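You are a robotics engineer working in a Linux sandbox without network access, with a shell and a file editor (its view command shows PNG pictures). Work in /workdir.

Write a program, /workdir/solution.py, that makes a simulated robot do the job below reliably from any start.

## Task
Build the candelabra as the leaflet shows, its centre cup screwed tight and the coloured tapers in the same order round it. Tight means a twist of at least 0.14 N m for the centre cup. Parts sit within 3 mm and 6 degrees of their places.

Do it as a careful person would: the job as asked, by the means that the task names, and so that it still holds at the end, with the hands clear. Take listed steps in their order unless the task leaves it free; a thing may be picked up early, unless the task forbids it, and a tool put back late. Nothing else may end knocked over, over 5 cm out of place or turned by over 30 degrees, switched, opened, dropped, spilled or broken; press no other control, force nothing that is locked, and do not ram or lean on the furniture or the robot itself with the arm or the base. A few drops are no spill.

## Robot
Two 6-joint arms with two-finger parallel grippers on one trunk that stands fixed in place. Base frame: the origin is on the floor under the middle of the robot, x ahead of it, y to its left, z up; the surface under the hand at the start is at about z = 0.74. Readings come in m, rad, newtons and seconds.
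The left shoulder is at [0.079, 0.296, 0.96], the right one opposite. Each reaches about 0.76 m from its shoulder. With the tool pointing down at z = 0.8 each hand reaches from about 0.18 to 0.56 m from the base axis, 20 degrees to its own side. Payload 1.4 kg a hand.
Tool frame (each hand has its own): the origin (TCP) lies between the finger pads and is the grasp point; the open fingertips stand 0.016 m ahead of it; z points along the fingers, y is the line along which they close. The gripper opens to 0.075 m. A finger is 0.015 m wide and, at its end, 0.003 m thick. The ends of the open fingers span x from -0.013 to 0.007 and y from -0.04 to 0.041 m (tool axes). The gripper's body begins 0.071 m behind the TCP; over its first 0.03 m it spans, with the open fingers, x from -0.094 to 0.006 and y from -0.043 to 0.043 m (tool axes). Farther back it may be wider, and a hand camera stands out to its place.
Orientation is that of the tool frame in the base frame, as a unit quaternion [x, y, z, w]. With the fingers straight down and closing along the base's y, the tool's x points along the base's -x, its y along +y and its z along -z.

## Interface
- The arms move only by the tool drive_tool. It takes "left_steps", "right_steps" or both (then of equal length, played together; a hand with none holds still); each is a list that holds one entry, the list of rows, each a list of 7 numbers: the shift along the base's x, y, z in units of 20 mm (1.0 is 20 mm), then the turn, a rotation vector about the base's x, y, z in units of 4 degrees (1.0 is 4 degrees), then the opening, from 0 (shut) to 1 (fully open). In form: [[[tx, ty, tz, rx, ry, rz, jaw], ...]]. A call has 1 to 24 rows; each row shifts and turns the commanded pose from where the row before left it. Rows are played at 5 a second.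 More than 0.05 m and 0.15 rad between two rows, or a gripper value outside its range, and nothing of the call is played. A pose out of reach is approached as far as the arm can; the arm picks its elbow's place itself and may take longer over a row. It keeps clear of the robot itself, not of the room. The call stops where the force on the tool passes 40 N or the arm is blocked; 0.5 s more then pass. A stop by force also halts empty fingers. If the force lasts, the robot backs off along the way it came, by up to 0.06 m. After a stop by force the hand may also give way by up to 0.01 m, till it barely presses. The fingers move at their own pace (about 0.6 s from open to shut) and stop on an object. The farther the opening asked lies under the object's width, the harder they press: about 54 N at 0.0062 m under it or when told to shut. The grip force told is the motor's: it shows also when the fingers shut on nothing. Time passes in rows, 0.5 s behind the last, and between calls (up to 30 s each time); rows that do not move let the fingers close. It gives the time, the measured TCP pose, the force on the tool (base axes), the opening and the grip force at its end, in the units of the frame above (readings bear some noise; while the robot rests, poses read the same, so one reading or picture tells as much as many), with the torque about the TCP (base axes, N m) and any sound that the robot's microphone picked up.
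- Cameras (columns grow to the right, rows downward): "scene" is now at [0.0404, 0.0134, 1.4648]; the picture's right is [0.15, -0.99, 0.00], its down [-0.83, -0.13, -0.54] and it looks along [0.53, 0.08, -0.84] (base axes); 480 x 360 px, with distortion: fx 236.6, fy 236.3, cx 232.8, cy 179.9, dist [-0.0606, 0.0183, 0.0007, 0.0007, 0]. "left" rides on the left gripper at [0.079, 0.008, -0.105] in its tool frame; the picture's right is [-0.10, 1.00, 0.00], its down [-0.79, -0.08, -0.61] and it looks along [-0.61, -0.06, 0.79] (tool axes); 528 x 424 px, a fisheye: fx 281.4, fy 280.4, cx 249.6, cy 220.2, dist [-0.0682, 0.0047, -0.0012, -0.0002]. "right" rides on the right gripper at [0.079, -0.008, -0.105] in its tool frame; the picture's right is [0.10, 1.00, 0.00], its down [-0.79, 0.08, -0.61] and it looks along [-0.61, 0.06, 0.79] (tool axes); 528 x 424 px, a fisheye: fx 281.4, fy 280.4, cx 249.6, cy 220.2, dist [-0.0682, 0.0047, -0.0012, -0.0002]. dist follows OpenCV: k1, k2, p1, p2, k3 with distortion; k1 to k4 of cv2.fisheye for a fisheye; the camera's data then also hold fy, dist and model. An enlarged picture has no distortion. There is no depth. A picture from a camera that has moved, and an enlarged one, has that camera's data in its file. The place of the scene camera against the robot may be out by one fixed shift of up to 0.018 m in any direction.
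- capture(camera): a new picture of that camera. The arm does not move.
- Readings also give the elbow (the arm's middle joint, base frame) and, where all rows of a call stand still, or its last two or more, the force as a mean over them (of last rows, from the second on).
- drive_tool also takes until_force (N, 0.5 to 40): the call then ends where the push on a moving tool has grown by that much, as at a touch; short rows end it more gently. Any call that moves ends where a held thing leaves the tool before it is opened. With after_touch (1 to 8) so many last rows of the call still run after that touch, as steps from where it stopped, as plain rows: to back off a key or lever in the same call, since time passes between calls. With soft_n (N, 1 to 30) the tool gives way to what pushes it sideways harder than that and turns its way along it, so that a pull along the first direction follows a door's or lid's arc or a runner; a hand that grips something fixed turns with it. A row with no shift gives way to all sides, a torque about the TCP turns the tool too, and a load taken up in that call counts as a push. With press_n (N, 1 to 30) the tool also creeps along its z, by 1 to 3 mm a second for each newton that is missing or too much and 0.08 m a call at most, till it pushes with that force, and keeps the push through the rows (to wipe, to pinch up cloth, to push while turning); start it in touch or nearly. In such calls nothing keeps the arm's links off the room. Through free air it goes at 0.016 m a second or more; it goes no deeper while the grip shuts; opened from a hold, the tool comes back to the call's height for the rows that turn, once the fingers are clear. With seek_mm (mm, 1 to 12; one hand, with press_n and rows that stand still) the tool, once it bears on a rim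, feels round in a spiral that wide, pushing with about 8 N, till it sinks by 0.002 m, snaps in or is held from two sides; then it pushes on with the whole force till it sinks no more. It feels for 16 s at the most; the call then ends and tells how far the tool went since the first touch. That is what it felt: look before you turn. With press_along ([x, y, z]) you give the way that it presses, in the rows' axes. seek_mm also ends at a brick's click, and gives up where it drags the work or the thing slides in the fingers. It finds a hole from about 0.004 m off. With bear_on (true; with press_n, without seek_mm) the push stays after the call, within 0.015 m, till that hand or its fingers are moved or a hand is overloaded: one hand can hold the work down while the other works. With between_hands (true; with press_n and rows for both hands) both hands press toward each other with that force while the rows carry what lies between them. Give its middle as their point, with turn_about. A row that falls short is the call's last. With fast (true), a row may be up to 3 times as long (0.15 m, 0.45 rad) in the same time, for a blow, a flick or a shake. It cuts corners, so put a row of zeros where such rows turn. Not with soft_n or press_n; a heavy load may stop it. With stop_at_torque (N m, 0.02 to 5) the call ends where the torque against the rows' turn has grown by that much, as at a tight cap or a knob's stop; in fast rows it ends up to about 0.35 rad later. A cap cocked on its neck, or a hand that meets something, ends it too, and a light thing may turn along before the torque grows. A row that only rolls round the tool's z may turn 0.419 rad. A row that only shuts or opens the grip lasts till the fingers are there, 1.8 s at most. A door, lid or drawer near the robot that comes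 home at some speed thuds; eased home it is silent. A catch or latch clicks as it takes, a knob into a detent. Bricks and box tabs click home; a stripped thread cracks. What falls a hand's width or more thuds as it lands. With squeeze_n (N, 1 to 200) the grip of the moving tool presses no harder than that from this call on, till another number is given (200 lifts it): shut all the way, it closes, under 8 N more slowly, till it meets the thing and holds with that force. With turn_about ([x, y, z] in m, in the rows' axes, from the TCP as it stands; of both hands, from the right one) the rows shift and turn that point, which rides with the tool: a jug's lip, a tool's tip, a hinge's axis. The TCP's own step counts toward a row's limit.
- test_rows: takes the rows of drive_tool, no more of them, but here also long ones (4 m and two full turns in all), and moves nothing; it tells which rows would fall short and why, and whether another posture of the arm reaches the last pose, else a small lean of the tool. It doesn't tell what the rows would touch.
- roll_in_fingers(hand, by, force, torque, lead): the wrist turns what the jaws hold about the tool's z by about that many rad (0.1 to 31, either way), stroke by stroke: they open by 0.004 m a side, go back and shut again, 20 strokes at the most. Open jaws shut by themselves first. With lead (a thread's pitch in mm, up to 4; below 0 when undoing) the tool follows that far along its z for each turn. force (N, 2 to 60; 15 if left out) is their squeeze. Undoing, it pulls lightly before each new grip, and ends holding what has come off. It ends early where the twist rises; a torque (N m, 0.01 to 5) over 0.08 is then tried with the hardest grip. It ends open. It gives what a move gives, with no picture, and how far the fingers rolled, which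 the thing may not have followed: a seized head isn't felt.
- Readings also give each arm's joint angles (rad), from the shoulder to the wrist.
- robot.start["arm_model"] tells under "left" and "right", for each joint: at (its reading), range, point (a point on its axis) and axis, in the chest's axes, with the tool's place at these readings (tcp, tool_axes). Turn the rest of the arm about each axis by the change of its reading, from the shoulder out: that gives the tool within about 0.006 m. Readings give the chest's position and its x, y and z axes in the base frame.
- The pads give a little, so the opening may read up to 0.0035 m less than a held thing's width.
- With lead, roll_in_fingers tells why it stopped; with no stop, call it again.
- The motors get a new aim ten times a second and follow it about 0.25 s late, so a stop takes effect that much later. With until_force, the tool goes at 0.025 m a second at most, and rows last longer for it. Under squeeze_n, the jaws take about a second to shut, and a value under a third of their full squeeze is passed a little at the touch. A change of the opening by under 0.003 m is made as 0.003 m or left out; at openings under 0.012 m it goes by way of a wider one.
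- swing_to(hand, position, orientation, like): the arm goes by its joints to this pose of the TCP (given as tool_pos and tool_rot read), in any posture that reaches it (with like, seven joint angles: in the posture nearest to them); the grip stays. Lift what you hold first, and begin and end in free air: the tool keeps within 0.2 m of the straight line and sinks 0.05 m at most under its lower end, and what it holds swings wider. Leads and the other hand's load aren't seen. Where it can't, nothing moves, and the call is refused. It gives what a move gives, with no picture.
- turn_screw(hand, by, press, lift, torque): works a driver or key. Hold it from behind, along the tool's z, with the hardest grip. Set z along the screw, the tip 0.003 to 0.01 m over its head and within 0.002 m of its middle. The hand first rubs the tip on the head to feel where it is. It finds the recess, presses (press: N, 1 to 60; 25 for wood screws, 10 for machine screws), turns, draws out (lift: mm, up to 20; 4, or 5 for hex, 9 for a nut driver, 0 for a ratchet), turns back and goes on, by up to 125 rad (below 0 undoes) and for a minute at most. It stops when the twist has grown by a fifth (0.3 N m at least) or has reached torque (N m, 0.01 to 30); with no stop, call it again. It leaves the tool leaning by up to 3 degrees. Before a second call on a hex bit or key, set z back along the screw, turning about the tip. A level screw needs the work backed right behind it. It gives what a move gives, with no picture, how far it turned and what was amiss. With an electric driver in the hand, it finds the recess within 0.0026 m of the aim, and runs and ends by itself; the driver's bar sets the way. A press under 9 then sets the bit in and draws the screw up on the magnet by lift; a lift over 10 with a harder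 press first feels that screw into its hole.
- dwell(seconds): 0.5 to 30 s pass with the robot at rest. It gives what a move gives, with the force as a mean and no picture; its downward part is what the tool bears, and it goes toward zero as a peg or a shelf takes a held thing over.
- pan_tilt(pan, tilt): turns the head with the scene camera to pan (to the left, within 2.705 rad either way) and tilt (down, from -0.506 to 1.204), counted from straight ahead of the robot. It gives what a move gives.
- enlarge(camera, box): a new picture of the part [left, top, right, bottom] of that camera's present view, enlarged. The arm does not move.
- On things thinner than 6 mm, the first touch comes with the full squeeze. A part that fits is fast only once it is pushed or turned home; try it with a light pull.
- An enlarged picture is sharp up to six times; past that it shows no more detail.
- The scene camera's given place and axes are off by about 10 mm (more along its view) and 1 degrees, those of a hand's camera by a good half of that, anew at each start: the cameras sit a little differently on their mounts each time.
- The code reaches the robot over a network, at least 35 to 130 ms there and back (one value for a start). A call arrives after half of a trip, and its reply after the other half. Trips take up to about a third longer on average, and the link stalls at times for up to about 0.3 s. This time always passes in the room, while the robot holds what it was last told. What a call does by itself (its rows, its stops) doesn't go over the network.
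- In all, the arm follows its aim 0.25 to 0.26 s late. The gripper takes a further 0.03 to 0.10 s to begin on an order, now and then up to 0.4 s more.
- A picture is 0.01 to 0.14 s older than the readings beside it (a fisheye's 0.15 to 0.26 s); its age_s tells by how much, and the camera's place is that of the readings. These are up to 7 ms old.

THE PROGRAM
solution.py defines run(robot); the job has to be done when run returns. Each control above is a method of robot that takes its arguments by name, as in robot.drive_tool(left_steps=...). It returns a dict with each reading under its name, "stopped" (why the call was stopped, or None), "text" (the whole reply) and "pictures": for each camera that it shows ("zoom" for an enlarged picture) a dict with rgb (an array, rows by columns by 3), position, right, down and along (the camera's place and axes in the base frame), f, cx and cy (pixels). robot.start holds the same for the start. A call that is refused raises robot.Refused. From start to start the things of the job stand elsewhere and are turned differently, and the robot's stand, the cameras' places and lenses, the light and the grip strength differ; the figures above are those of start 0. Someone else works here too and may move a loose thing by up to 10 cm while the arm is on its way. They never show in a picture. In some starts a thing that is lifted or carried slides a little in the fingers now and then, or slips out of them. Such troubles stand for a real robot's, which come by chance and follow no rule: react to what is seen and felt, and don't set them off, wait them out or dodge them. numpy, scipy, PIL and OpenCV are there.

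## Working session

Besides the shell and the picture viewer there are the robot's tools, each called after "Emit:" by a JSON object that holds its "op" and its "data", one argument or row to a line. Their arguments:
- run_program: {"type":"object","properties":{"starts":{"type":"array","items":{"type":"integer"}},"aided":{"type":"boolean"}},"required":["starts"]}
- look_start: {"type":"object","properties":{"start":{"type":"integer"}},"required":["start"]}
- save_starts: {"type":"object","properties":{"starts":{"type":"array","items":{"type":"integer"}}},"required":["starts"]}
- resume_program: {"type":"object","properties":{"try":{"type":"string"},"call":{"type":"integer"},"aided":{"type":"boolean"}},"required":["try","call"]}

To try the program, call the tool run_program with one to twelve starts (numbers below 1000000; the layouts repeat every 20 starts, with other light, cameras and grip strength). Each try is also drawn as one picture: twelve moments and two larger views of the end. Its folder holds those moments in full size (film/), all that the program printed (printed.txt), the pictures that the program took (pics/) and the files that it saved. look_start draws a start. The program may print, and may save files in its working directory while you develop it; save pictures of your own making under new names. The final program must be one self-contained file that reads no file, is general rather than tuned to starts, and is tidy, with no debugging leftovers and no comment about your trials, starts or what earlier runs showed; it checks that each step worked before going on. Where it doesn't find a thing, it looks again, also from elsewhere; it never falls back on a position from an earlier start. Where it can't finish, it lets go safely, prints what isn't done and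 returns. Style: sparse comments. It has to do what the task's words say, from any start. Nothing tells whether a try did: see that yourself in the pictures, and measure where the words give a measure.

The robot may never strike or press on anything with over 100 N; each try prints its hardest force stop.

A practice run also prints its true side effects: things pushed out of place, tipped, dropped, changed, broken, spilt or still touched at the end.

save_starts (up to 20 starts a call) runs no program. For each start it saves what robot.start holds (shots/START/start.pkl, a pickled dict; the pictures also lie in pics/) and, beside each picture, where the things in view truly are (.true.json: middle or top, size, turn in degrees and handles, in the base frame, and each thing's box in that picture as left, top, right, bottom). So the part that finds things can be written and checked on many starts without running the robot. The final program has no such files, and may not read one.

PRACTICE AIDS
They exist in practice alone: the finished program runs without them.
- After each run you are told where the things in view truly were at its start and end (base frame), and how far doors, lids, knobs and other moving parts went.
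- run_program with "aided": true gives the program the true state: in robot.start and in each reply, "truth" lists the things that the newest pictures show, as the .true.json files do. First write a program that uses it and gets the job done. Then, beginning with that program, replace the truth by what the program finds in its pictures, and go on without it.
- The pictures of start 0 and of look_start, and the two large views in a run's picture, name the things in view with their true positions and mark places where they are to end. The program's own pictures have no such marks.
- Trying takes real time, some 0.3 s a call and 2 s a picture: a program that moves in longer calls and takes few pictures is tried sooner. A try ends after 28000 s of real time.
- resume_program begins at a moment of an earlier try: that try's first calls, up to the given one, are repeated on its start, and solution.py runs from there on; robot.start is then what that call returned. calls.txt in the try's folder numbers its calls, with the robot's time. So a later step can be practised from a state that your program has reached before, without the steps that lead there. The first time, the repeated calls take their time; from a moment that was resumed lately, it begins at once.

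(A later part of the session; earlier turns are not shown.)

```bash
cd /workdir && python3 dev/sm.py 016 | cut -c1-400
```

```text
016_start20 S17/0 s#13 
 L arm t3 l30 m#32 (13 16) [left arm was stopped: out of reach.#48] [left arm was stopped: out of reach.#49] [left arm was stopped: out of reach.#50] [left arm was stopped: out of reach.#51] [left arm was stopped: out of reach.#52] [left arm was stopped: out of reach.#53] [left arm was stopped: out of reach.#54] [left hand can't reach there.#54] [left hand can't reach there.#54] [left hand can't r
016_start21 S19/0 s#13 
 L arm t3 l60 m#36 LOST#39 [foot?.#39] S19/0 m#48 (21 25 21 c21 26 12 r0) ok 
 L arm t3 l20 m#93 (27 24 22 c9 r3) LOST#121 [foot?.#122] S19/1 m#131 (19 18 r2 r3) LOST#153 [foot?.#154] S19/1 l#162 S19/1 
 L arm t3 l20 m#183 (23 22 21 18 c13 r3 r2 r3 r4) ok 
 L arm t60 l20 m#239 (24 13 r0) ok 
 L arm t3 l30 m#268 (23 24 21 c21 25 20 c11 r-0) ok l#319 S19/4 l#344 S19/4 l#365 S19/4 l#388 S19/4 l#409 S19/4 [arm does not sit right.#422] S19/4 l#437 S19/4 l#458 S19/4 l#482 S19/4 l#503 S19/4 l#524 S19/4 l#547 S19/4 l#569 S19/4 l#591 S19/4 l#613 S19/4 [arm does not sit right.#626] S19/4 l#641 S19/4 l#662 S19/4 l#684 S19/4 l#705 S19/4 l#728 S19/4 l#751 S19/4 l#773 S19/4 l#794 S19/4 l#817 S19/4 
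016_start22 S17/0 s#13 
 L arm t42 l20 m#34 LOST#37 [foot?.#37] S17/0 m#46 (23 25 20 c21 25 24 21 c21 25 12 r-0) ok 
 L arm t3 l30 m#107 (23 14 r0) ok 
 L arm t3 l20 m#135 (24 24 20 c21 22 21 c20 22 25 21 c14 r-0) ok 
 L arm t3 l0 m#195 (22 24 13 r-1) ok 
 L arm t3 l10 m#230 (25 23 18 c14 r-0) ok 
 L centre cup t1 l30 m#268 (14 5) ok s#283 tq0.27@98.92 tq0.28@99.07 tq0.31@99.20 tq0.35@99.08 tq0.40@99.04 
 L dish t1 l45 m#407 (24 23 15 0) ok 
 R dish t14 l30 m#438 (23 23 15 0) ok 
 R dish t1 l45 m#469 (21 12 -0) ok 
 R dish t1 l15 m#496 (24 24 15 1) ok [no dish was found.#520] S19/10 
 R dish t1 l45 m#536 (26 20 c5 -0) ok 
 L dish t1 l45 m#570 (21 22 22 15 1) ok 
 L white t1 l75 m#606 LOST#608 [white?.#608] S19/12 m#615 (25 20 22 6) LOST#639 [white?.#640] S19/12 m#648 LOST#650 [white?.#650] S19/12 m#657 LOST#659 [white?.#659] S19/12 m#666 LOST#668 [white?.#668] S19/12 m#675 LOST#677 [white?.#677] S19/12 m#684 LOST#686 [white?.#686] S19/12 m#693 LOST#695 [white?.#695] S19/12 m#702 LOST#704 [white?.#704] S19/12 m#711 LOST#713 [white?.#713] l#713 [Not done: w
016_start23 S15/0 s#13 
 L arm t3 l30 m#34 (23 15 r1) ok 
 L arm t11 l40 m#64 (22 21 c21 24 21 c21 22 24 21 c21) [arm does not go in.#107] S14/1 m#116 (24 14 r0) ok 
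 L arm t3 l10 m#145 (24 20 c20 23 24 13 r-0) ok 
 L arm t3 l20 m#193 (24 20 c13 r-0) ok 
 L arm t3 l20 m#226 (24 15 r-1) ok 
 L centre cup t0 l30 m#251 (13 4) ok s#266 tq0.28@100.17 tq0.27@100.07 tq0.67@100.35 
 R dish t17 l45 m#393 (22 24 24 15 2 c0) ok 
 R dish t16 l15 m#431 (24 24 15 1) ok 
 R dish t1 l0 m#466 (22 24 24 20 c14 2 c1) ok 
 R dish t0 l0 m#512 (23) LOST#521 [dish?.#522] S14/9 m#531 (23 23 23 13 -3) ok [no dish was found.#558] S14/10 [no dish was found.#566] S14/10 [no dish was found.#572] S14/10 [no dish was found.#578] S14/10 [no dish was found.#584] S14/10 [no dish was found.#590] S14/10 [no dish was found.#596] S14/10 [no dish was found.#602] S14/10 [no dish was found.#608] S14/10 [no dish was found.#614] [Not don
016_start29 S15/0 s#13 
 L arm t66 l60 m#33 (23 24 16 r-2) ok 
 L arm t3 l0 m#68 (22 26 24 20 c20 24 20 c20 23 16 r-1) ok 
 L arm t3 l30 m#133 (22 23 16 r-0) ok 
 L arm t3 l20 m#166 [left arm was stopped: stopped in row 5 (#167] S14/3 
 L arm t89 l40 m#185 (22 22 14 r2 r0) ok 
 L arm t3 l20 m#222 (28 27 25 8 r4 r4) LOST#255 [foot?.#256] S14/4 m#264 LOST#266 [arm?.#266] S14/4 m#274 LOST#276 [arm?.#276] S14/4 m#284 LOST#286 [arm?.#286] S14/4 m#294 (26 27 28 26 c23) LOST#323 [foot?.#324] S14/4 l#332 S14/4 l#356 S14/4 l#381 S14/4 
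 L arm t60 l50 [fingers did not close on arm.#403] S14/4 
 L arm t60 l50 [fingers did not close on arm.#421] S14/4 
 L arm t60 l50 m#437 (22 21 c21 21 25 24 21 c21 26 21 c21) [arm does not go in.#485] S14/4 l#493 S14/4 
 L arm t56 l50 m#514 (23 26 24 14 r1) ok 
 L centre cup t2 l30 m#548 (12 3) ok s#565 tq0.32@99.31 tq0.26@99.26 tq0.43@99.31 
 R dish t1 l30 m#675 (21 22 23 21 c21 23 23 24 15 1) ok [no dish was found.#722] S13/7 [no dish was found.#729] S13/7 [no dish was found.#735] [Not done: dish not in place, dish not in#735]
016_start33 [boards are not in sight.#12] S19/0 s#19 
 L arm t14 l30 m#42 (24 24 21 c20 24 25 16 r-0) ok 
 L arm t3 l20 m#91 (23 25 25 14 r-0) ok 
 L arm t3 l10 m#129 (24 24 24 21 c17 r-1) ok 
 L arm t3 l10 m#170 (24 10 r-0) ok l#196 S19/4 
 L arm t61 l50 m#219 (26 13 r0) ok 
 L centre cup t1 l30 m#244 (10 13 15 3) ok s#270 tq0.27@99.37 tq0.36@99.26 
 L dish t0 l30 [left arm was stopped: out of reach.#396] S19/6 
 R dish t1 l45 m#415 (22 23 22 21 c10 1) ok 
 R dish t1 l45 m#456 (23 19 c8 0) ok 
 R dish t0 l30 m#491 (22 22 16 1) ok 
 R dish t0 l15 m#523 (22 15 1 c1) ok 
 R dish t0 l15 m#554 (22 24 14 1) ok 
 L dish t1 l0 m#589 (24 16 2 c2 c2 c2) CROOKED 
 L dish t7 l30 m#627 (24 22 16 -0) ok 
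 L white t0 l60 m#659 (24 21 23 11) LOST#681 [white?.#682] S19/12 m#690 LOST#693 [white?.#693] S19/12 m#700 (21 21 21) LOST#720 [white?.#721] S19/12 m#729 LOST#736 [white?.#737] S19/12 m#745 (22) LOST#756 [white?.#757] S19/12 m#765 (20 21 21 9 -3) LOST#792 [white?.#793] S19/12 [no hand can take white.#800] S19/12 [no hand can take white.#806] S19/12 [no hand can take white.#812] S19/12 [no hand ca
016_start34 S17/0 s#13 
 L arm t62 l70 m#33 (22 21 c21 22 24 24 21 c21 24 22 21 c21) [arm does not go in.#86] S16/0 m#95 (23 23 24 21 c21 25 26 27 21 c21 23 26 25 21 c21) [arm does not go in.#159] S16/0 m#168 (23 23 21 c21 23 23 25 21 c21 23 24 24 21 c22) [arm does not go in.#226] S17/0 m#234 (22 21 c21 23 23 24 21 c21 23 26 26 22 c21) [arm does not go in.#292] S17/0 l#300 S16/0 
 L arm t61 l40 m#321 (22 23 24 20 c20 27 22 25 14 r1) ok 
 L arm t3 l30 m#381 (23 16 r-0) ok 
 L arm t3 l20 m#407 (25 13 r-0) ok 
 L arm t3 l10 m#435 (24 13 r-0) ok [no arm was found.#454] S16/4 [no arm was found.#461] S16/4 [no arm was found.#467] S17/4 [no arm was found.#473] S17/4 [no arm was found.#479] S16/4 [no arm was found.#485] S16/4 [no arm was found.#491] S16/4 [no arm was found.#497] [Not done: arm not in place, centre cup n#497]
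016_start36 [left camera does not show fingers.#2] [left camera does not show fingers.#4] [left camera does not show fingers.#6] [left camera does not show fingers.#8] [left camera does not show fingers.#10] S13/0 s#23 
 L arm t73 l60 m#44 (25 20 c18 r-1) ok 
 L arm t11 l50 m#78 (21 25 21 c21 23 21 c21 23 21 c13 r-0) ok 
 L arm t3 l30 m#135 (22 22 14 r-0) ok 
 L arm t3 l10 m#168 (26 24 8 r7 r6 r3 r4) ok 
 L arm t3 l20 m#215 (23 24 24 15 r0) ok 
 L centre cup t1 l30 m#252 (13 14 6 6) ok s#274 tq0.27@100.05 tq0.27@100.19 tq0.29@100.06 tq0.46@100.10 
 R dish t16 l30 m#404 (22 23 15 1) ok [no dish was found.#426] S13/7 [no dish was found.#433] S13/7 [no dish was found.#439] S13/7 [no dish was found.#445] S13/7 [no dish was found.#451] S13/7 [no dish was found.#457] S13/7 [no dish was found.#463] [Not done: dish not in place, dish not in#463]
```

```bash
cd /workdir && cat src/85_work.py src/90_job.py
```

```text
# ---------------------------------------------------------------- what one hand does

SEATED = spread(0.5, 2.5)
JUST_PUT = spread(np.array([0.5, 0.5, 2.5]), 3)
GRASP_SLACK, ENTRY_SLACK = spread(np.array([1.8, 1.8, 1.2]), 2.5), spread(np.array([0.7, 0.7, 2]), 1.3)
TIGHT = 0.35  # N m as read, of which the wrist's friction may be 0.15


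def root_of(body):
    return root_of(body.on) if body.on else body


def grip_doubt(seat):
    """How a part may have moved in the fingers, in its own axes: mostly it swivels between the pads."""
    lever = np.eye(6)
    lever[:3, 3:] = -skew(seat[:3, 3] - PAD)
    lever = np.kron(np.eye(2), seat[:3, :3].T) @ lever
    return lever @ np.diag(spread(1.2, np.array([1.5, 3, 1.5])) ** 2) @ lever.T


class Worker:
    """Fetches parts and puts them in, guided by the hand's camera."""

    def __init__(self, hand, room, planner):
        self.hand, self.room, self.planner, self.grip = hand, room, planner, None
        yaw = 1.1 if hand.side == "left" else -1.1
        self.home = pose(tool_axes(yaw, 0), hand.chain.base + 0.24 * heading(yaw) + UP)

    def travel(self, goal):
        self.hand.follow(self.planner.route(self.hand, goal), still=1)

    def parked(self):
        return norm(self.hand.body.p - self.home[:3, 3]) < 0.04

    def park(self):
        if not self.parked():
            self.travel(self.home)

    def look(self, target, point=None, twice=False):
        """Corrects the poses of the hand, of what it holds, and of a target and its neighbours."""
        hand = self.hand
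        wanted = [target] + [hand.held] * (hand.held not in (None, target))
        framed = [b.point(b.shape.hull) for b in (wanted if point is None else wanted[1:])]
        point = target.middle() if point is None else point
        framed = np.vstack([point, point + 0.04 * np.eye(3), point - 0.04 * np.eye(3)] + framed)
        pictures = [hand.picture(framed, 25)] + ([self.room.picture(framed)] if twice else [])
        lost = self.locate(pictures, wanted, point, 1) and self.locate(pictures, wanted, point, 4)
        if lost:
            raise Failed(f"the {lost.name} is not where it was expected")

    def locate(self, pictures, wanted, point, widen):
        """Fits the bodies round a point to the pictures; returns one of the wanted ones if it was not found."""
        hand, room, target, picture = self.hand, self.room, wanted[0], pictures[0]
        seen = [b for b in room.boards + room.parts if in_sight(picture, b)]
        near = sorted(seen, key=lambda b: norm(b.middle() - point) - b.shape.radius)[:7]
        shown = list(dict.fromkeys(wanted + near))
        roots = {root_of(b) for b in shown}
        tied = [b for b in room.boards + room.parts if root_of(b) in roots]
        ties = {b: Tie(b, b.doubt, b.on, b.seat) for b in tied} | {hand.body: hand.tie()}
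        for body in (hand.held, root_of(target)):
            if body in room.parts:
                ties[body].weight /= widen ** 2
        fit = Fit([picture], shown, list(ties.values()), room.boards + room.parts + [hand.body])
        before = {b: b.T for b in ties}
        reach = {b: np.clip(3 * fit.slack(picture, b, b.middle()), 16, 130) for b in wanted}
        standing = [b for b in shown if b is not hand.held]
        rigid = Fit([picture], standing, [ties[b] for b in (hand.body, hand.held) if b], fit.others)
        rigid.seek(picture, standing, reach[target], 4).refine((3, 2), 200)
        for body in wanted:
            if body is hand.held or body.match < 0.6:
                fit.seek(picture, [body], min(reach[body], 40 * widen), 2)
        fit.refine((3, 2, 1.2, 0.8))
        lost = next((b for b in wanted if b.match < 0.42 or fit.found[b] < 25), None)
        if not lost and len(pictures) > 1:
            fit = self.from_above(fit, pictures[1], wanted)
        for body, T in before.items():
            if lost or body in room.parts and not body.on and body.seat is None and body is not target:
                body.T = T
        if not lost:
            at = fit.slot[hand.body]
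            hand.learn(fit.covariance[at, at])
            for body in tied:
                if body.name == "foot" and not body.on:
                    body.seat, body.doubt = levelled(body.T, TABLE), FLAT
        return lost

    def from_above(self, fit, picture, wanted):
        """Adds the scene camera's picture to a fit, which settles the depth along the hand camera's view."""
        picture.carrier = Body("head", None, self.room.head.T)
        tie = Tie(picture.carrier, spread(8, 0.6))
        above = Fit([picture], fit.shown, [tie], fit.others)
        above.seek(picture, [b for b in fit.shown if root_of(b) is root_of(wanted[0])], 50).refine((3, 2, 1.5), 200)
        if above.match < 0.35:
            return fit
        return Fit(fit.pictures + [picture], fit.shown, fit.ties + [tie], fit.others).refine((3, 2, 1.5, 1, 0.8))

    def take(self, part, hold, kind=None):
        hand, kind = self.hand, kind or KINDS[part.name]
        hand.jaw = kind.opening / 0.075
        self.travel(backed(part.T @ hold, Planner.STANDOFF))
        self.look(part)
        hand.line(backed(part.T @ hold, 28 * MM))
        self.look(part)
        self.grasp(part, hold, kind)

    def grasp(self, part, hold, kind):
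        hand, self.grip = self.hand, kind
        hand.settle(part.T @ hold, PAD, GRASP_SLACK, 3)
        hand.open_to(0, kind.squeeze)
        if not kind.fits(hand.width):
            hand.open_to(kind.opening)
            raise Failed(f"the fingers did not close on the {part.name}")
        seat = inv(hand.T) @ part.T
        middle = apply(seat, apply(hold, PAD))
        seat = shifted(turned_about(seat, middle, align(seat[:3, 2], seat[:3, 2] * (1, 0, 1))), -middle[1] * EY)
        hand.held, part.on, part.seat, part.doubt = part, hand.body, seat, grip_doubt(seat)
        hand.update()

    def lift(self):
        hand = self.hand
        hand.line(shifted(hand.T, Planner.RISE * UP), 0.008)
        self.look(hand.held)

    def let_go(self, doubt, on=None, seat=None):
        hand, part = self.hand, self.hand.held
        hand.relax()
        hand.held, part.on, part.seat, part.doubt = None, on, seat, doubt
        hand.open_to(self.grip.opening)

    def draw_back(self):
        hand = self.hand
        poses = np.array([backed(hand.T, by * MM) for by in range(5, 56, 5)])
        hand.through(poses[:max(4, np.cumprod(hand.solve(poses)[1] > 0.02).sum())])

    def slide_foot(self, foot, hold, goal):
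        self.take(foot, hold)
        try:
            self.hand.line(goal @ inv(foot.seat), 0.012, False)
        finally:
            self.let_go(FLAT * (3, 3, 1, 1, 1, 3))
        foot.T = foot.seat = levelled(foot.T, TABLE)
        self.draw_back()
        self.look(foot)

    def lay_down(self, T):
        """Lays the held part on the ground, and leaves it to the next survey to find how it has come to rest."""
        hand, part = self.hand, self.hand.held
        self.travel(shifted(T, Planner.HOVER * UP) @ inv(part.seat))
        self.look(part)
        hand.line(shifted(T, -3 * MM * UP) @ inv(part.seat), 0.005, False)
        self.let_go(LYING)
        self.draw_back()

    def recover(self):
        """After trouble: forgets a part that has left the fingers, and gets clear of things."""
        hand, part = self.hand, self.hand.held
        if part and not self.grip.fits(hand.width):
            self.room.parts.remove(part)
            self.let_go(None)
        if self.parked() or self.planner.clearance(hand, hand.q[None])[0][0] > 15 * MM:
            return
        if hand.held:
            hand.line(shifted(hand.T, Planner.RISE * UP), 0.008)
        else:
            self.draw_back()

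    def place_for(self, empty):
        """The best of the empty places for the part in the hand, if any will do."""
        part = self.hand.held
        holds = (SPINS if self.grip.round else SPINS[:1]) @ inv(part.seat)
        rated = [(self.planner.to_put(self.hand, part, place.T, holds).max(), place) for place in empty
                 if place.name == part.name and self.grip is KINDS[part.name]]
        score, place = max(rated, key=lambda pair: pair[0], default=(0, None))
        return place if score > 0 else None

    def bring(self, place):
        """Brings the held part over its place, and returns the spin that it is to have there."""
        hand, part, kind = self.hand, self.hand.held, self.grip
        spins = SPINS if kind.round else SPINS[:1]
        scores = self.planner.to_put(hand, part, place.T, spins @ inv(part.seat))
        if not scores.any():
            raise Failed(f"the {part.name} can't be put in as it is held")
        spin = spins[np.argmax(scores * (1 + 0.3 * (np.roll(scores, 1) + np.roll(scores, -1))))]
        self.travel(shifted(place.T @ spin, (kind.entry + Planner.HOVER) * UP) @ inv(part.seat))
        self.look(place.on, place.T[:3, 3])
        return spin

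    def gauge(self, place, spin):
        """Looks, and tells how far aside of its place the held part's tip is, how high, and how it leans."""
        part, tip = self.hand.held, self.grip.tip
        self.look(place.on, place.T[:3, 3], True)
        away = apply(inv(place.T @ spin), part.point(tip)) - tip
        return norm(away[:2]), away[2], norm(between(place.T @ spin, part.T)[3:])

    def lower(self, place, spin, height, free=True):
        """Takes the held part to a height over its place."""
        hand, part = self.hand, self.hand.held
        goal, tip = shifted(place.T @ spin, height * UP) @ inv(part.seat), apply(part.seat, self.grip.tip)
        if free:
            hand.settle(goal, tip, ENTRY_SLACK, 3)
        else:
            hand.nudge(goal, tip, ENTRY_SLACK * (1, 1, 0.5, 1, 1, 1), False)
        return self.gauge(place, spin)

    def wiggle(self, place, spin, heights, radius, rock):
        """Presses the held part down, circling so that it finds its hole, or rocking so that it does not bind."""
        goal, poses = place.T @ spin, []
        for share in np.linspace(0, 1, 31)[1:]:
            swing = min(share / (0.7 if radius > MM else 0.15), 1, (1 - share) / 0.1)
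            way = swing * heading(5 * math.pi * share)
            T = shifted(goal, np.interp(share, (0, 0.7), heights) * UP + radius * way)
            poses.append(turned_about(T, goal[:3, 3], rot(rock * (way - 0.5 * swing * goal[:3, 1]))))
        self.hand.through(np.array(poses) @ inv(self.hand.held.seat), 0.5 * max(radius, rock / 4), False)
        return self.gauge(place, spin)

    def enter(self, place, spin):
        """Starts the held part in its place; returns how high it still is."""
        kind = self.grip
        for radius in (3 * MM, 4 * MM, 5 * MM):
            for _ in range(3):
                aside, _, lean = self.lower(place, spin, kind.entry + 4 * MM)
                if aside < 1.2 * MM and lean < 2 * DEG:
                    break
            height = self.lower(place, spin, kind.entry - 7 * MM, False)[1]
            if height > kind.entry - 2.2 * MM:
                height = self.wiggle(place, spin, [kind.entry - 6 * MM] * 2, radius, 0)[1]
            if height < kind.entry - 2.2 * MM:
                return height
        raise Failed(f"the {self.hand.held.name} does not go in")

    def put_in(self, place):
        kind, spin = self.grip, self.bring(place)
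        height = self.enter(place, spin)
        for extra, rock in ((4, 2), (6, 3), (9, 3.5), (12, 4)):
            goal = kind.rest - extra * MM
            if height < kind.rest + 1.2 * MM:
                break
            if not kind.round:
                height = self.wiggle(place, spin, (height - 3 * MM, goal), 0, rock * DEG)[1]
            elif extra < 6:
                height = self.lower(place, spin, goal, False)[1]
            else:
                height = self.wiggle(place, spin, (height - 3 * MM, max(goal, height - 7 * MM)), 2 * MM, 0)[1]
        return spin

    def mount(self, place):
        """Puts the held part in; if it does not sit right then, it stays a loose part."""
        part, kind = self.hand.held, self.grip
        seat = shifted(place.seat @ self.put_in(place), kind.rest * UP)
        self.let_go(JUST_PUT, place.on, seat)
        self.draw_back()
        self.look(part, None, True)
        off = between(place.on.T @ seat, part.T)
        if norm(off[:3]) < 2.8 * MM and norm(off[3:5]) < 5 * DEG:
            place.part, part.doubt = part, SEATED
        else:
            part.seat = inv(place.on.T) @ part.T

    def circle(self, foot, T, angle, step=0.035, free=False, **options):
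        """Takes the hand from a pose round the foot's axis, as along the thread."""
        angles = np.linspace(0, angle, int(abs(angle) / 0.15) + 2)[1:]
        poses = [shifted(turned_about(T, foot.p, rot(a * UP)), a / (2 * math.pi) * PITCH * MM * UP) for a in angles]
        self.hand.through(poses, step, free, **options)

    def twist(self, foot, angle, step=0.035, **options):
        """Turns the held cup clockwise on its stud, bearing down a little."""
        cup = self.hand.held
        upright = shifted(turned_about(cup.T, cup.p, align(cup.T[:3, 2], UP)), (foot.p - cup.p) * (1, 1, 0) - 2 * MM * UP)
        self.circle(foot, upright @ inv(cup.seat), -angle, step, **options)

    def wind(self, place, span):
        """One stroke with the held cup; tells whether that has made it tight."""
        hand, cup, foot = self.hand, self.hand.held, place.on
        count = math.ceil(span / (75 * DEG))
        for _ in range(count):
            try:
                self.twist(foot, span / count, 0.035 if (cup.p - place.T[:3, 3])[2] > 0.7 * MM else 0.011, stop_at_torque=0.2)
                met = hand.reading("torque")[2] > 0.25
            except Stopped:
                met = True
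            foot.doubt = FLAT * (1, 1, 1, 1, 1, 4)
            self.look(foot, place.T[:3, 3])
            if met:
                for lead in (2, 2, 3, 3, 4, 5, 6):
                    self.twist(foot, lead * DEG)
                    if hand.reading("torque")[2] > TIGHT:
                        return True
                return False
        return False

    def screw(self, place):
        hand, cup, foot = self.hand, place.part, place.on
        facing = levelled(cup.T, 0)[:3, :3]
        span, hold = self.planner.stroke(hand, cup)
        hand.jaw = CUP_KIND.opening / 0.075
        self.travel(backed(cup.T @ hold, 22 * MM))
        for _ in range(int(7 * 2 * math.pi / span) + 3):
            self.look(cup)
            self.grasp(cup, hold, CUP_KIND)
            try:
                tight = self.wind(place, span)
            finally:
                self.let_go(JUST_PUT, foot, inv(foot.T) @ pose(facing, (*foot.p[:2], cup.p[2])))
                cup.T = foot.T @ cup.seat
            if tight:
                break
            start = shifted(cup.T @ hold, 3 * MM * UP)
            turned = wrap(bearing(start[:3, 1]) - bearing(hand.T[:3, 1]) - span / 2) + span / 2
            self.circle(foot, turned_about(start, foot.p, rot(-turned * UP)), turned, free=True)
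        self.draw_back()
        if not tight or (cup.p - place.T[:3, 3])[2] > 1.8 * MM:
            raise Failed("the centre cup does not screw down")
        cup.seat, cup.doubt = shifted(cup.seat, place.seat[:3, 3] - cup.seat[:3, 3]), SEATED
# ---------------------------------------------------------------- the job

def raised(z, x=0.0):
    return pose(None, np.array([x, 0, z]) * MM)


class Job:
    def __init__(self, robot):
        self.link = Link(robot)
        self.room = Room(self.link)
        self.planner = Planner(self.room)
        self.workers = [Worker(Hand(self.link, side), self.room, self.planner) for side in HANDS]
        self.foot = Body("foot", FOOT, pose(None, TABLE * UP))
        base = Place("foot")
        base.part = self.foot
        self.arms = [Place("arm", base, socket_pose(k)) for k in range(5)]
        self.centre = Place("centre cup", base, raised(CUP_SEAT))
        self.dishes = [Place("dish", arm, raised(ARM_CUP_TOP - CUP_WALL, ARM_LENGTH)) for arm in self.arms]
        self.dishes.append(Place("dish", self.centre, raised(CENTRE_CUP_TOP - CUP_WALL)))
        self.white = Place("white", self.centre, raised(CENTRE_CUP_TOP - CUP_DEPTH))
        self.tapers = [Place(None, arm, raised(ARM_CUP_TOP - CUP_DEPTH, ARM_LENGTH)) for arm in self.arms]
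        self.places = self.arms + [self.centre] + self.dishes + [self.white] + self.tapers
        self.tight = False

    def members(self):
        return [place.part for place in self.places if place.part]

    def prepare(self):
        for worker in self.workers:
            worker.hand.follow([worker.hand.solve(worker.home)[0]], still=1)
            worker.hand.calibrate()
        self.room.turn_head(0.1, 0.95)
        return True

    def read_leaflet(self, card):
        for along, up in ((0.06, 0.05), (0.06, 0.08), (0.03, 0.04), (0.1, 0.06), (0.01, 0.07)):
            order = read_order(self.room.picture(card.point([(0.015, along, up)])))
            if order:
                # The sockets count counter-clockwise.
                for place, name in zip(self.tapers, order[::-1]):
                    place.name = name
                return
        raise Failed("the leaflet can't be read")

    def survey(self):
        """Finds everything anew with the scene camera."""
        room = self.room
        for worker in self.workers:
            worker.park()
        held = [worker.hand.held for worker in self.workers if worker.hand.held]
        survey = Survey(room, room.mosaic())
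        survey.boards()
        card = survey.leaflet()
        if not self.tapers[0].name:
            self.read_leaflet(card)
        survey.candelabra(self.foot, self.members())
        for place in self.places:
            place.part = place.part if place.part in survey.found else None
        self.tight &= bool(self.centre.part)
        for body in held:
            survey.add(body)
        survey.racked_arms()
        survey.stood_tapers()
        survey.hunt({"arm": (ARM, 5), "centre cup": (CENTRE_CUP, 1)})
        survey.hunt({"dish": (DISH, 6)})
        for name, shape in TAPERS.items():
            survey.hunt({name: (shape, 1)})
        room.parts, room.fixtures = survey.found, [card] + survey.clutter()

    def place_foot(self):
        """Slides the bare foot to where both hands reach all round it."""
        room, foot = self.room, self.foot
        rim = np.array([(*(0.075 * heading(a))[:2], z) for a in np.arange(0, 6.3, 0.15) for z in (0.006, 0.02)])
        others = np.array([b.middle()[:2] for b in room.parts if b is not foot] + [(9, 9)])

        def cost(spot):
            crowding = max(0, 0.19 - np.linalg.norm(others - spot, axis=1).min())
            return spot[0] + 0.7 * abs(spot[1] - 0.06) + 25 * crowding ** 2 + crowding

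        spots = sorted(itertools.product(np.arange(0.3, 0.5, 0.01), np.arange(-0.04, 0.17, 0.01)), key=cost)
        for spot in spots:
            goal = pose(foot.T[:3, :3], (*spot, TABLE))
            way = [pose(None, p) for p in np.linspace(foot.p, goal[:3, 3], 20)[3:]]
            things, ground = room.gaps(way, [rim], self.planner.obstacles(foot))
            if room.inside(spot) > 0.09 and things.min() > 0.012 and ground.min() > 0.003:
                break
        else:
            goal = foot.T
        goal = goal @ self.best_turn(goal)
        scores = np.array([self.planner.to_take(w.hand, foot) * self.planner.to_put(w.hand, foot, goal, FOOT_KIND.holds)
                           for w in self.workers]) * FOOT_KIND.merit
        best = np.unravel_index(scores.argmax(), scores.shape)
        if scores[best] > 0 and norm(between(foot.T, goal) * (1, 1, 1, 0, 0, 0.15)) > 0.025:
            self.use(self.workers[best[0]]).slide_foot(foot, FOOT_KIND.holds[best[1:]], goal)

    def best_turn(self, T):
        """The turn of the foot at a pose that makes its hardest socket easiest."""
        turns = [pose(rot(a * DEG * UP)) for a in (0, 12, -12, 24, -24, 36)]
        places = [Place("arm", place.base, turn @ place.seat) for turn in turns for place in self.arms]
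        arms = [b for b in self.room.parts if b.name == "arm"]
        before, self.foot.T = self.foot.T, T
        scores = np.max([self.planner.moves(w.hand, arms, places)[0].max(0) for w in self.workers], 0) if arms else np.ones(30)
        self.foot.T = before
        return turns[scores.reshape(6, 5).min(1).argmax()]

    def use(self, worker):
        for other in self.workers:
            if other is not worker:
                other.park()
        return worker

    def loose_for(self, empty):
        loose = [b for b in self.room.parts if b.name in [place.name for place in empty] and b not in self.members()]
        if not loose:
            raise Failed(f"no {empty[0].name} was found")
        return [b for b in loose if root_of(b) is self.foot] or loose

    def next_move(self, loose, empty):
        """Picks a worker, a part, its hold and its place: awkward parts and far places first."""
        options = [self.planner.moves(worker.hand, loose, empty) for worker in self.workers]
        scores = np.array([scores * (0.7 if worker.parked() else 1) for worker, (scores, _) in zip(self.workers, options)])
        moves = []
        for i, j in zip(*linear_sum_assignment(-np.log(scores.max(0) + 1e-3))):
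            k = scores[:, i, j].argmax()
            worker, score = self.workers[k], scores[k, i, j]
            urge = 1 + (tilt_of(loose[i].T) > 20 * DEG) + norm((empty[j].T[:3, 3] - worker.hand.chain.base)[:2])
            urge += 10 * max(0, 0.2 - norm((loose[i].middle() - self.foot.p)[:2]))
            if score > 0.03:
                moves.append((urge * (score > 0.2) + 0.01 * score, worker, loose[i], options[k][1][i, j], empty[j]))
        return max(moves, key=lambda move: move[0])[1:] if moves else None

    def shift_loose(self, loose, empty):
        """Lays an awkward part down where it can be taken well."""
        options = []
        for worker, part in itertools.product(self.workers, loose):
            for kind in [KINDS[part.name]] + [FLANGE_KIND] * (part.name == "arm"):
                merits = self.planner.to_take(worker.hand, part, kind).ravel()
                best = np.argsort(-merits)[:min(12, np.count_nonzero(merits))]
                if len(best):
                    holds = kind.holds.reshape(-1, 4, 4)[best]
                    options.append((*self.planner.new_rest(worker.hand, part, kind, holds, merits[best], empty), worker, part, kind))
        score, hold, T, worker, part, kind = max(options, key=lambda option: option[0], default=[0] * 6)
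        if not score:
            raise Failed(f"no hand can take the {loose[0].name}")
        self.use(worker).take(part, hold, kind)
        worker.lift()
        worker.lay_down(T)

    def put_aside(self, worker, empty):
        hand = worker.hand
        T = self.planner.new_rest(hand, hand.held, worker.grip, inv(hand.held.seat)[None], 1, empty)[2]
        if T is None:
            raise Failed(f"there is no room to lay the {hand.held.name} down")
        self.use(worker).lay_down(T)

    def fill(self, places):
        for _ in range(len(places) + 4):
            empty = [place for place in places if not place.part]
            if not empty:
                return
            worker = next((w for w in self.workers if w.hand.held), None)
            if worker and worker.place_for(empty):
                self.use(worker).mount(worker.place_for(empty))
            elif worker:
                self.put_aside(worker, [place for place in empty if place.name == worker.hand.held.name])
                self.survey()
            elif move := self.next_move(self.loose_for(empty), empty):
                worker, part, hold, place = move
                self.use(worker).take(part, hold)
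                worker.lift()
                worker.mount(place)
            else:
                self.shift_loose(self.loose_for(empty), empty)
                self.survey()
        raise Failed(f"the {empty[0].name} does not sit right")

    def build(self):
        if not self.members() and not any(worker.hand.held for worker in self.workers):
            self.place_foot()
        self.fill(self.arms)
        self.fill([self.centre])
        if not self.tight:
            worker = max(self.workers, key=lambda w: self.planner.stroke(w.hand, self.centre.part)[0] * (0.7 if w.parked() else 1))
            self.use(worker).screw(self.centre)
            self.tight = True
        self.fill(self.dishes)
        self.fill([self.white])
        self.fill(self.tapers)

    def undone(self):
        return [f"{place.name or 'taper'} not in place" for place in self.places if not place.part] + ["centre cup not tight"] * (not self.tight)

    def run(self):
        ready = False
        for _ in range(12):
            try:
                ready = ready or self.prepare()
                for worker in self.workers:
                    worker.recover()
                self.survey()
                if not self.undone():
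                    print("The candelabra is built.")
                    return
                self.build()
            except Failed as trouble:
                print(f"Trouble: {trouble}.")
        self.give_up()

    def give_up(self):
        for worker in self.workers:
            try:
                worker.recover()
                if worker.hand.held:
                    self.put_aside(worker, [])
                worker.park()
            except Failed as trouble:
                print(f"Trouble: {trouble}.")
        print("Not done:", ", ".join(self.undone()) or "the last check")


def run(robot):
    Job(robot).run()
```

```bash
cd /workdir && cat src/50_hand.py src/60_room.py
```

```text
# ---------------------------------------------------------------- arms

class Chain:
    """The six moving joints of an arm; all methods take one posture or a stack of them."""

    REST = np.array([0, 0, 90, 90, 90, 0]) * DEG

    def __init__(self, model, chest):
        self.moving = [i for i, (low, high) in enumerate(model["range"]) if high > low]
        self.low, self.high = np.array(model["range"])[self.moving].T
        self.zero = np.array(model["at"])[self.moving]
        self.points = apply(chest, np.array(model["point"])[self.moving])
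        self.axes = unit(np.array(model["axis"])[self.moving]) @ chest[:3, :3].T
        self.tool = chest @ pose(Rotation.from_matrix(np.array(model["tool_axes"]).T).as_matrix(), model["tcp"])
        self.tool, self.points, self.axes = self.links(self.REST)
        self.zero = self.REST
        self.base = self.points[0] * (1, 1, 0)
        self.wrist = np.r_[self.points[5, :2], self.points[4, 2]]

    def links(self, q):
        """The tool's pose, and a point and the axis of each joint."""
        angles = (np.asarray(q) - self.zero)[..., None, None]
        T, points, axes = np.broadcast_to(np.eye(4), angles.shape[:-3] + (4, 4)), [], []
        for i, (point, axis) in enumerate(zip(self.points, self.axes)):
            points.append(T[..., :3, :3] @ point + T[..., :3, 3])
            axes.append(T[..., :3, :3] @ axis)
            twist = np.zeros((4, 4))
            twist[:3] = np.c_[skew(axis), np.cross(point, axis)]
            angle = angles[..., i, :, :]
            T = T @ (np.eye(4) + np.sin(angle) * twist + (1 - np.cos(angle)) * (twist @ twist))
        return T @ self.tool, np.stack(points, -2), np.stack(axes, -2)

    def place(self, q):
        return self.links(q)[0]

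    def jacobian(self, q):
        T, points, axes = self.links(q)
        return np.c_[np.cross(axes, T[:3, 3] - points), axes].T

    def solve(self, T):
        """The joint angles for a pose, and how much room they leave (negative: out of reach)."""
        T = T @ inv(self.tool)
        wrist = T[..., :3, :3] @ self.wrist + T[..., :3, 3] - self.base
        swing = np.arctan2(wrist[..., 1], wrist[..., 0])
        cos, sin = np.cos(swing)[..., None], np.sin(swing)[..., None]
        out, across = cos * T[..., 0, :3] + sin * T[..., 1, :3], cos * T[..., 1, :3] - sin * T[..., 0, :3]
        pitch = np.arctan2(out[..., 2], T[..., 2, 2])
        lean, roll = -np.arcsin(np.clip(across[..., 2], -1, 1)), np.arctan2(across[..., 0], across[..., 1])
        shoulder, elbow, knuckle, centre = (np.vstack([self.points[1:4], self.wrist]) - self.base) @ (1, 0, 1j)
        span = np.hypot(wrist[..., 0], wrist[..., 1]) + 1j * wrist[..., 2] - shoulder
        span = span - (centre - knuckle) * np.exp(-1j * pitch)
        upper, fore = elbow - shoulder, knuckle - elbow
        cosine = (abs(span) ** 2 - abs(upper) ** 2 - abs(fore) ** 2) / (2 * abs(upper) * abs(fore))
        bend = np.arccos(np.clip(cosine, -1, 1))
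        second = np.angle(fore / upper) + bend
        first = -np.angle(span / (upper + fore * np.exp(-1j * second)))
        q = self.REST + np.stack([swing * self.axes[0, 2], first, second, wrap(pitch - first - second),
                                  lean * self.axes[4, 0], roll * self.axes[5, 2]], -1)
        room = np.minimum(q - self.low, self.high - q).min(-1)
        return q, np.minimum(np.minimum(room, (0.93 - cosine) * 1.5), 1.25 - abs(lean))

    def loads(self, q):
        """The torque that the arm's own weight puts on each joint."""
        T, points, axes = self.links(q)
        masses = [(1.3, 1, (points[..., 1, :] + points[..., 2, :]) / 2),
                  (1.0, 2, (points[..., 2, :] + points[..., 3, :]) / 2), (0.4, 3, points[..., 4, :]),
                  (0.9, 5, T[..., :3, :3] @ (-0.035, 0, -0.12) + T[..., :3, 3])]
        torque = 0
        for mass, last, centre in masses:
            moment = np.cross(centre[..., None, :] - points, -9.81 * mass * UP)
            torque = torque + (moment * axes).sum(-1) * (np.arange(6) <= last)
        return torque


class Link:
    """The calls to the robot, and its newest readings."""

    def __init__(self, robot):
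        self.robot, self.readings = robot, dict(robot.start)
        self.gains = {camera: colour_gain(data["rgb"]) for camera, data in robot.start["pictures"].items()}

    def call(self, name, **arguments):
        try:
            reply = getattr(self.robot, name)(**arguments)
        except self.robot.Refused as refusal:
            raise Failed(f"{name} was refused: {refusal}") from None
        self.readings.update(reply)
        return reply

    def enlarge(self, camera, box):
        data = self.call("enlarge", camera=camera, box=[int(round(v)) for v in box])["pictures"]["zoom"]
        return {**data, "rgb": np.clip(data["rgb"] * self.gains[camera], 0, 255).astype(np.uint8)}

    def close_up(self, camera, view, points, margin, least, most):
        """An enlarged picture's data that shows the points, or at least the first; view is the whole picture."""
        pixels = view.project(points)
        whole = np.array([view.width, view.height], float)
        low, high = np.clip(pixels.min(0) - margin, 0, whole), np.clip(pixels.max(0) + margin, 0, whole)
        size = whole * np.clip(((high - low) / whole).max(), least, most)
        corner = np.clip((low + high - size) / 2, pixels[0] - 0.8 * size, pixels[0] - 0.2 * size)
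        corner = np.clip(corner, 0, whole - size)
        return self.enlarge(camera, np.r_[corner, corner + size])


class Hand:
    """One arm and its gripper. Poses are where the hand truly is, as far as pictures have told."""

    # The error's terms: joint offsets, give per unit of load, a shift of the base, a passing remainder.
    USUAL = np.zeros(21)
    DOUBT = np.r_[np.full(6, 0.02), 0, 0.004, 0.006, 0.03, 0.03, 0.03, np.full(3, 8 * MM), spread(2, 0.5)]
    PLAY = np.array([3.3, 10, 8, 6, 6.5, 6]) * 1e-3
    JOINT_SETS = np.array(list(itertools.product((0, 1), repeat=6)))

    def __init__(self, link, side):
        self.link, self.side = link, side
        start = link.readings
        chest = pose(Rotation.from_matrix(np.array(start["chest axes"]).T).as_matrix(), start["chest position"])
        self.chain = Chain(start["arm_model"][side], chest)
        self.error, self.doubt = self.USUAL.copy(), np.diag(self.DOUBT ** 2)
        self.play, self.lag = self.PLAY.copy(), np.zeros(6)
        self.body, self.held, self.jaw = Body(side, None, np.eye(4)), None, 1.0
        self.q = self.joints()
        self.update()
        data = start["pictures"][side]
        self.view = Picture(data, self.body, inv(self.chain.place(self.q)) @ Picture.stated_pose(data))

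    def reading(self, name):
        return self.link.readings[f"{self.side}_{name}"]

    @property
    def T(self):
        return self.body.T

    @property
    def width(self):
        return self.reading("gripper_width")

    def joints(self):
        """The joint readings, made finer by those of the tool's pose."""
        q = np.array(self.reading("joint angles"))[self.chain.moving]
        read = pose(Rotation.from_quat(self.reading("tool_rot")).as_matrix(), self.reading("tool_pos"))
        weight = np.repeat([5e3, 1e3], 3)
        A = np.vstack([self.chain.jacobian(q) * weight[:, None], 1.6e3 * np.eye(6)])
        return q + np.linalg.lstsq(A, np.r_[between(self.chain.place(q), read) * weight, np.zeros(6)], rcond=None)[0]

    def bent_by(self, q):
        return self.error[:6] + self.error[6:12] * self.chain.loads(q)

    def place(self, q):
        T = self.chain.place(q + self.bent_by(q))
        T[..., :3, :3] = rot(self.error[18:]) @ T[..., :3, :3]
        T[..., :3, 3] += self.error[12:15] + self.error[15:18]
        return T

    def solve(self, T):
        T = np.array(T)
        T[..., :3, :3] = rot(-self.error[18:]) @ T[..., :3, :3]
        T[..., :3, 3] -= self.error[12:15] + self.error[15:18]
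        true, _ = self.chain.solve(T)
        q = true - self.bent_by(true - self.bent_by(true))
        return q, np.minimum(self.chain.solve(T)[1], self.chain.solve(self.chain.place(q))[1])

    def slopes(self):
        J = self.chain.jacobian(self.q + self.bent_by(self.q))
        return np.c_[J, J * self.chain.loads(self.q), np.eye(6, 3), np.eye(6)]

    def tie(self):
        H = np.kron(np.eye(2), self.T[:3, :3].T) @ self.slopes()
        return Tie(self.body, H @ self.doubt @ H.T + np.diag(spread(0.3, 0.1) ** 2))

    def learn(self, covariance):
        """Takes up the pose that a fit has given the hand's body."""
        seen, H = self.T.copy(), self.slopes()
        expected = H @ self.doubt @ H.T
        gain = self.doubt @ H.T @ np.linalg.inv(expected)
        for _ in range(3):
            self.error += gain @ between(self.place(self.q), seen)
        self.doubt += gain @ (covariance - expected) @ gain.T
        if self.held:
            self.held.seat = inv(seen) @ self.held.T
        self.update()

    def update(self):
        q = self.joints()
        kept = np.r_[np.ones(15), np.full(6, math.exp(-0.01 - norm(q - self.q) / 0.8))]
        self.q, self.error = q, self.error * kept
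        self.doubt = self.doubt * np.outer(kept, kept) + np.diag((1 - kept ** 2) * self.DOUBT ** 2)
        self.body.T, self.body.shape = self.place(q), gripper_shape(round(self.width / MM * 2) / 2)
        if self.held:
            self.held.T = self.T @ self.held.seat

    def picture(self, points, margin):
        data = self.link.close_up(self.side, self.view, points, margin, 0.4, 0.6)
        return Picture(data, self.body, self.view.mount)

    def calibrate(self):
        """Finds how the camera sits on the hand, by a picture of the open fingers."""
        picture = self.picture(self.body.point(np.vstack([finger_sections(75, s)[:4, 0] for s in (-1, 1)])), 45)
        camera = picture.carrier = Body("camera", None, self.T.copy())
        fit = Fit([picture], [self.body], [Tie(camera, spread(5, 0.45))])
        fit.seek(picture, [self.body], 50).refine((8, 5, 3, 2, 1.2, 1))
        if fit.match < 0.5:
            raise Failed(f"the {self.side} camera does not show the fingers")
        self.view.mount = inv(self.T) @ picture.T

    def send(self, aims, still=0, **options):
        """Commands the motors through a list of postures, one row each."""
        start, before = self.q + self.lag, self.q
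        poses = self.chain.place(np.vstack([start] + list(aims) + [aims[-1]] * still))
        scale = np.repeat([20 * MM, 4 * DEG], 3)
        rows = [[float(v) for v in between(a, b) / scale] + [self.jaw] for a, b in zip(poses, poses[1:])]
        for i in range(0, len(rows), 24):
            reply = self.link.call("drive_tool", **{f"{self.side}_steps": [rows[i:i + 24]]}, **options)
            self.update()
            self.lag = aims[min(i + 24, len(aims)) - 1] - self.q
            if reply["stopped"] or "out of reach" in reply["text"] and abs(self.lag).max() > 0.05:
                self.lag = np.zeros(6)
                raise Stopped(f"the {self.side} arm was stopped: {reply['stopped'] or 'out of reach'}")
        return self.q - before

    def follow(self, path, step=0.035, free=True, still=0, **options):
        """Moves through the postures, commanding each joint ahead by what its friction takes."""
        path = np.vstack([self.q, path])
        fine = np.vstack([np.linspace(a, b, 12, endpoint=False) for a, b in zip(path, path[1:])] + [path[-1]])
        poses = self.chain.place(fine)
        moves = np.array([between(a, b) for a, b in zip(poses, poses[1:])]).reshape(-1, 2, 3)
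        rows = np.r_[0, np.cumsum((np.linalg.norm(moves, axis=2) / (step, min(4 * step, 0.115))).max(1))]
        at = np.linspace(0, rows[-1], max(1, math.ceil(rows[-1])) + 1)
        postures = np.array([np.interp(at, rows, joint) for joint in fine.T]).T
        lag, anchor, aims = self.lag, self.q, []
        for q in postures[1:]:
            moving = abs(q - anchor) > 1e-3
            lag, anchor = np.where(moving, np.sign(q - anchor) * self.play, lag), np.where(moving, q, anchor)
            aims.append(q + lag)
        turning = lag * self.lag < -0.8 * self.play ** 2
        moved = self.send(aims, still, **options)
        if free:
            beyond = np.clip(np.sign(lag) * self.lag - self.play, -8e-3, 8e-3) * turning * (norm(moved) < 0.1)
            self.play = np.clip(self.play + 0.12 * beyond, 0.4 * self.PLAY, 2 * self.PLAY)
            slid = (np.sign(lag) * moved > 8e-4) | (abs(postures - self.q).max(0) > 0.03)
            self.lag = np.where(slid, np.sign(lag) * self.play, np.clip(self.lag, 5e-4 - self.play, self.play - 5e-4))

    def through(self, poses, step=0.015, free=True, **options):
        q, room = self.solve(poses)
        if room.min() < -0.04:
            raise Failed(f"the {self.side} hand can't reach there")
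        self.follow(np.clip(q, self.chain.low + 0.015, self.chain.high - 0.015), step, free, 1, **options)

    def line(self, goal, step=0.015, free=True):
        """Moves the hand straight to a pose."""
        way = between(self.T, goal)
        count = int(max(norm(way[:3]) / 0.015, norm(way[3:]) / 0.1)) + 1
        self.through([nudged(self.T, way * share) for share in np.linspace(0, 1, count + 1)[1:]], step, free)

    def misfit(self, goal, point):
        return np.r_[apply(goal, point) - self.body.point(point), between(self.T, goal)[3:]]

    def nudge(self, goal, point, slack, free=True):
        """A short move toward a pose, by the joints that promise to land best: one that turns back lands worse."""
        J = self.chain.jacobian(self.q + self.bent_by(self.q))
        J[:3] -= skew(self.T[:3, :3] @ point) @ J[3:]
        A, wanted = J / slack[:, None] * self.JOINT_SETS[:, None], self.misfit(goal, point) / slack
        worth = np.linalg.norm(A, axis=1)
        normal = A.transpose(0, 2, 1) @ A + np.eye(6) * (0.002 * worth[:, None] ** 2 + 1)
        steps = np.linalg.solve(normal, (wanted @ A)[..., None])[..., 0]
        scatter = np.where(np.sign(steps) * self.lag > 0.6 * self.play, 8e-4, 0.35 * self.play) + 0.04 * abs(steps)
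        cost = (((A @ steps[..., None])[..., 0] - wanted) ** 2 + (scatter * worth) ** 2).sum(1)
        step = steps[1 + cost[1:].argmin()]
        self.follow([self.q + np.where(abs(step) > 4e-4, np.sign(step) * np.maximum(abs(step), 1.1e-3), 0)], 0.005, free, 1)

    def settle(self, goal, point, slack, tries=6):
        """Moves to a pose, and corrects till a point that rides on the hand is in place within the slack."""
        if norm(self.misfit(goal, point)[:3]) > 7 * MM:
            self.line(goal, 0.01)
        for _ in range(tries):
            if np.linalg.norm((self.misfit(goal, point) / slack).reshape(2, 3), axis=1).max() < 1:
                break
            self.nudge(goal, point, slack)

    def relax(self):
        """Takes back whatever the motors are commanded beyond where they are."""
        self.send([self.q + np.clip(self.lag, -0.3 * self.play, 0.3 * self.play)])

    def open_to(self, width, squeeze=None):
        self.jaw = float(np.clip(width / 0.075, 0, 1))
        options = {"squeeze_n": squeeze} if squeeze else {}
        self.send([self.q + self.lag], **options)
        if width:
            self.lag = np.clip(self.lag, -self.play, self.play)
# ---------------------------------------------------------------- the room

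def solid_distance(points, half, radius):
    flat = np.abs(points[..., :2]) - half[:2]
    side = np.hypot(*np.moveaxis(np.maximum(flat, 0), -1, 0)) + np.minimum(flat.max(-1), 0) - radius
    end = np.abs(points[..., 2]) - half[2]
    return np.hypot(np.maximum(side, 0), np.maximum(end, 0)) + np.minimum(np.maximum(side, end), 0)


class Room:
    """What stands on the table, and the scene camera."""

    WORK = np.array(list(itertools.product((0.21, 0.5, 0.8), (-0.56, 0.0, 0.66), (TABLE,))))

    def __init__(self, link):
        self.link = link
        self.boards, self.parts, self.fixtures, self.edge = [], [], [], None
        self.head, self.view = Body("head", None, Picture.stated_pose(link.readings["pictures"]["scene"])), None
        self.stated = self.head.T.copy()
        trunk = Shape().box((-200, -380, 0), (135, 380, 1050)).slab((-200, -380, 0), (135, 380, 1050)).done()
        self.trunk = Body("trunk", trunk, np.eye(4))

    def framed(self, data):
        return Picture(data, self.head, inv(self.stated) @ Picture.stated_pose(data))

    def turn_head(self, pan, tilt):
        self.link.call("pan_tilt", pan=pan, tilt=tilt)
        data = self.link.call("capture", camera="scene")["pictures"]["scene"]
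        self.head.T = self.head.T @ inv(self.stated) @ Picture.stated_pose(data)
        self.stated = Picture.stated_pose(data)
        self.view = self.framed(data)
        self.link.gains["scene"] = colour_gain(data["rgb"])

    def picture(self, points):
        return self.framed(self.link.close_up("scene", self.view, points, 6, 1 / 6.5, 1))

    def mosaic(self, f=760.0):
        """One sharp picture of the whole work place, put together from enlarged ones."""
        view = self.view
        whole = np.array([view.width, view.height], float)
        pixels = np.clip(view.project(self.WORK), 0, whole)
        low, high, size = pixels.min(0), pixels.max(0), whole * view.f[0] / f * 1.05
        counts = np.ceil((high - low) / size * 1.03).astype(int)
        corners = itertools.product(*[np.linspace(a, b - s, n) for a, b, s, n in zip(low, high, size, counts)])
        tiles = [self.link.enlarge("scene", np.r_[corner, corner + size]) for corner in corners]
        spans = np.array([(np.array([(0, 0), t["rgb"].shape[1::-1]]) - (t["cx"], t["cy"])) * f / t["f"] for t in tiles])
        origin = spans[:, 0].min(0)
        shape = tuple(int(v) for v in spans[:, 1].max(0) - origin)
        total = np.zeros(shape[::-1] + (4,), np.float32)
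        for tile, span in zip(tiles, spans):
            inside = np.pad(np.ones(np.array(tile["rgb"].shape[:2]) - 2, np.uint8), 1)
            weight = cv2.distanceTransform(inside, cv2.DIST_L1, 3)[..., None]
            M = np.c_[np.eye(2) * f / tile["f"], span[0] - origin]
            total += cv2.warpAffine(np.dstack([tile["rgb"] * weight, weight]), M, shape)
        rgb = np.where(total[..., 3:] > 0.1, total[..., :3] / np.maximum(total[..., 3:], 0.1), (112, 145, 119))
        return self.framed({**tiles[0], "rgb": rgb.round().astype(np.uint8), "f": f, "cx": -origin[0], "cy": -origin[1]})

    def ground(self, points, margin=0.0):
        """The height of the table or the board under each point."""
        height = np.full(points.shape[:-1], TABLE)
        for board in self.boards:
            inside = (np.abs(apply(inv(board.T), points)[..., :2]) < board.shape.half + margin).all(-1)
            height[inside] = BOARD
        return height

    def lean_at(self, point):
        """How a dish leans that has its middle there: beside a board it rests on the board's edge."""
        for board in self.boards:
            local = apply(inv(board.T), point)[:2]
            out = board.T[:3, :2] @ (local - np.clip(local, -board.shape.half, board.shape.half))
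            if 0.5 * MM < norm(out) < 24 * MM:
                return rot(np.cross(UP, unit(out)) * math.asin((BOARD - TABLE) / (norm(out) + 26 * MM)))
        return np.eye(3)

    def inside(self, point):
        """How far a point is from the table's edge, inward."""
        return cv2.pointPolygonTest(self.edge, (float(point[0]), float(point[1])), True)

    def gaps(self, poses, groups, bodies, most=30 * MM):
        """For points that ride on each pose: the least gap to the bodies, and that to the ground."""
        poses = np.asarray(poses).reshape(-1, 4, 4)
        solids = [(inv(body.T @ T), half, radius) for body in bodies for T, half, radius in body.shape.solids]
        things, ground = np.full(len(poses), most), np.full(len(poses), most)
        for group in groups:
            middle = (group.min(0) + group.max(0)) / 2
            size = np.linalg.norm(group - middle, axis=1).max()
            centres = poses[:, :3, :3] @ middle + poses[:, :3, 3]
            low = np.flatnonzero(centres[:, 2] - size < BOARD + most)
            points = group @ poses[low, :3, :3].transpose(0, 2, 1) + poses[low, None, :3, 3]
            ground[low] = np.minimum(ground[low], (points[..., 2] - self.ground(points, 2 * MM)).min(1))
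            for T, half, radius in solids:
                near = np.flatnonzero(solid_distance(apply(T, centres), half, radius) - size < things)
                if len(near):
                    local = T @ poses[near]
                    points = group @ local[:, :3, :3].transpose(0, 2, 1) + local[:, None, :3, 3]
                    things[near] = np.minimum(things[near], solid_distance(points, half, radius).min(1))
        return things, ground
```

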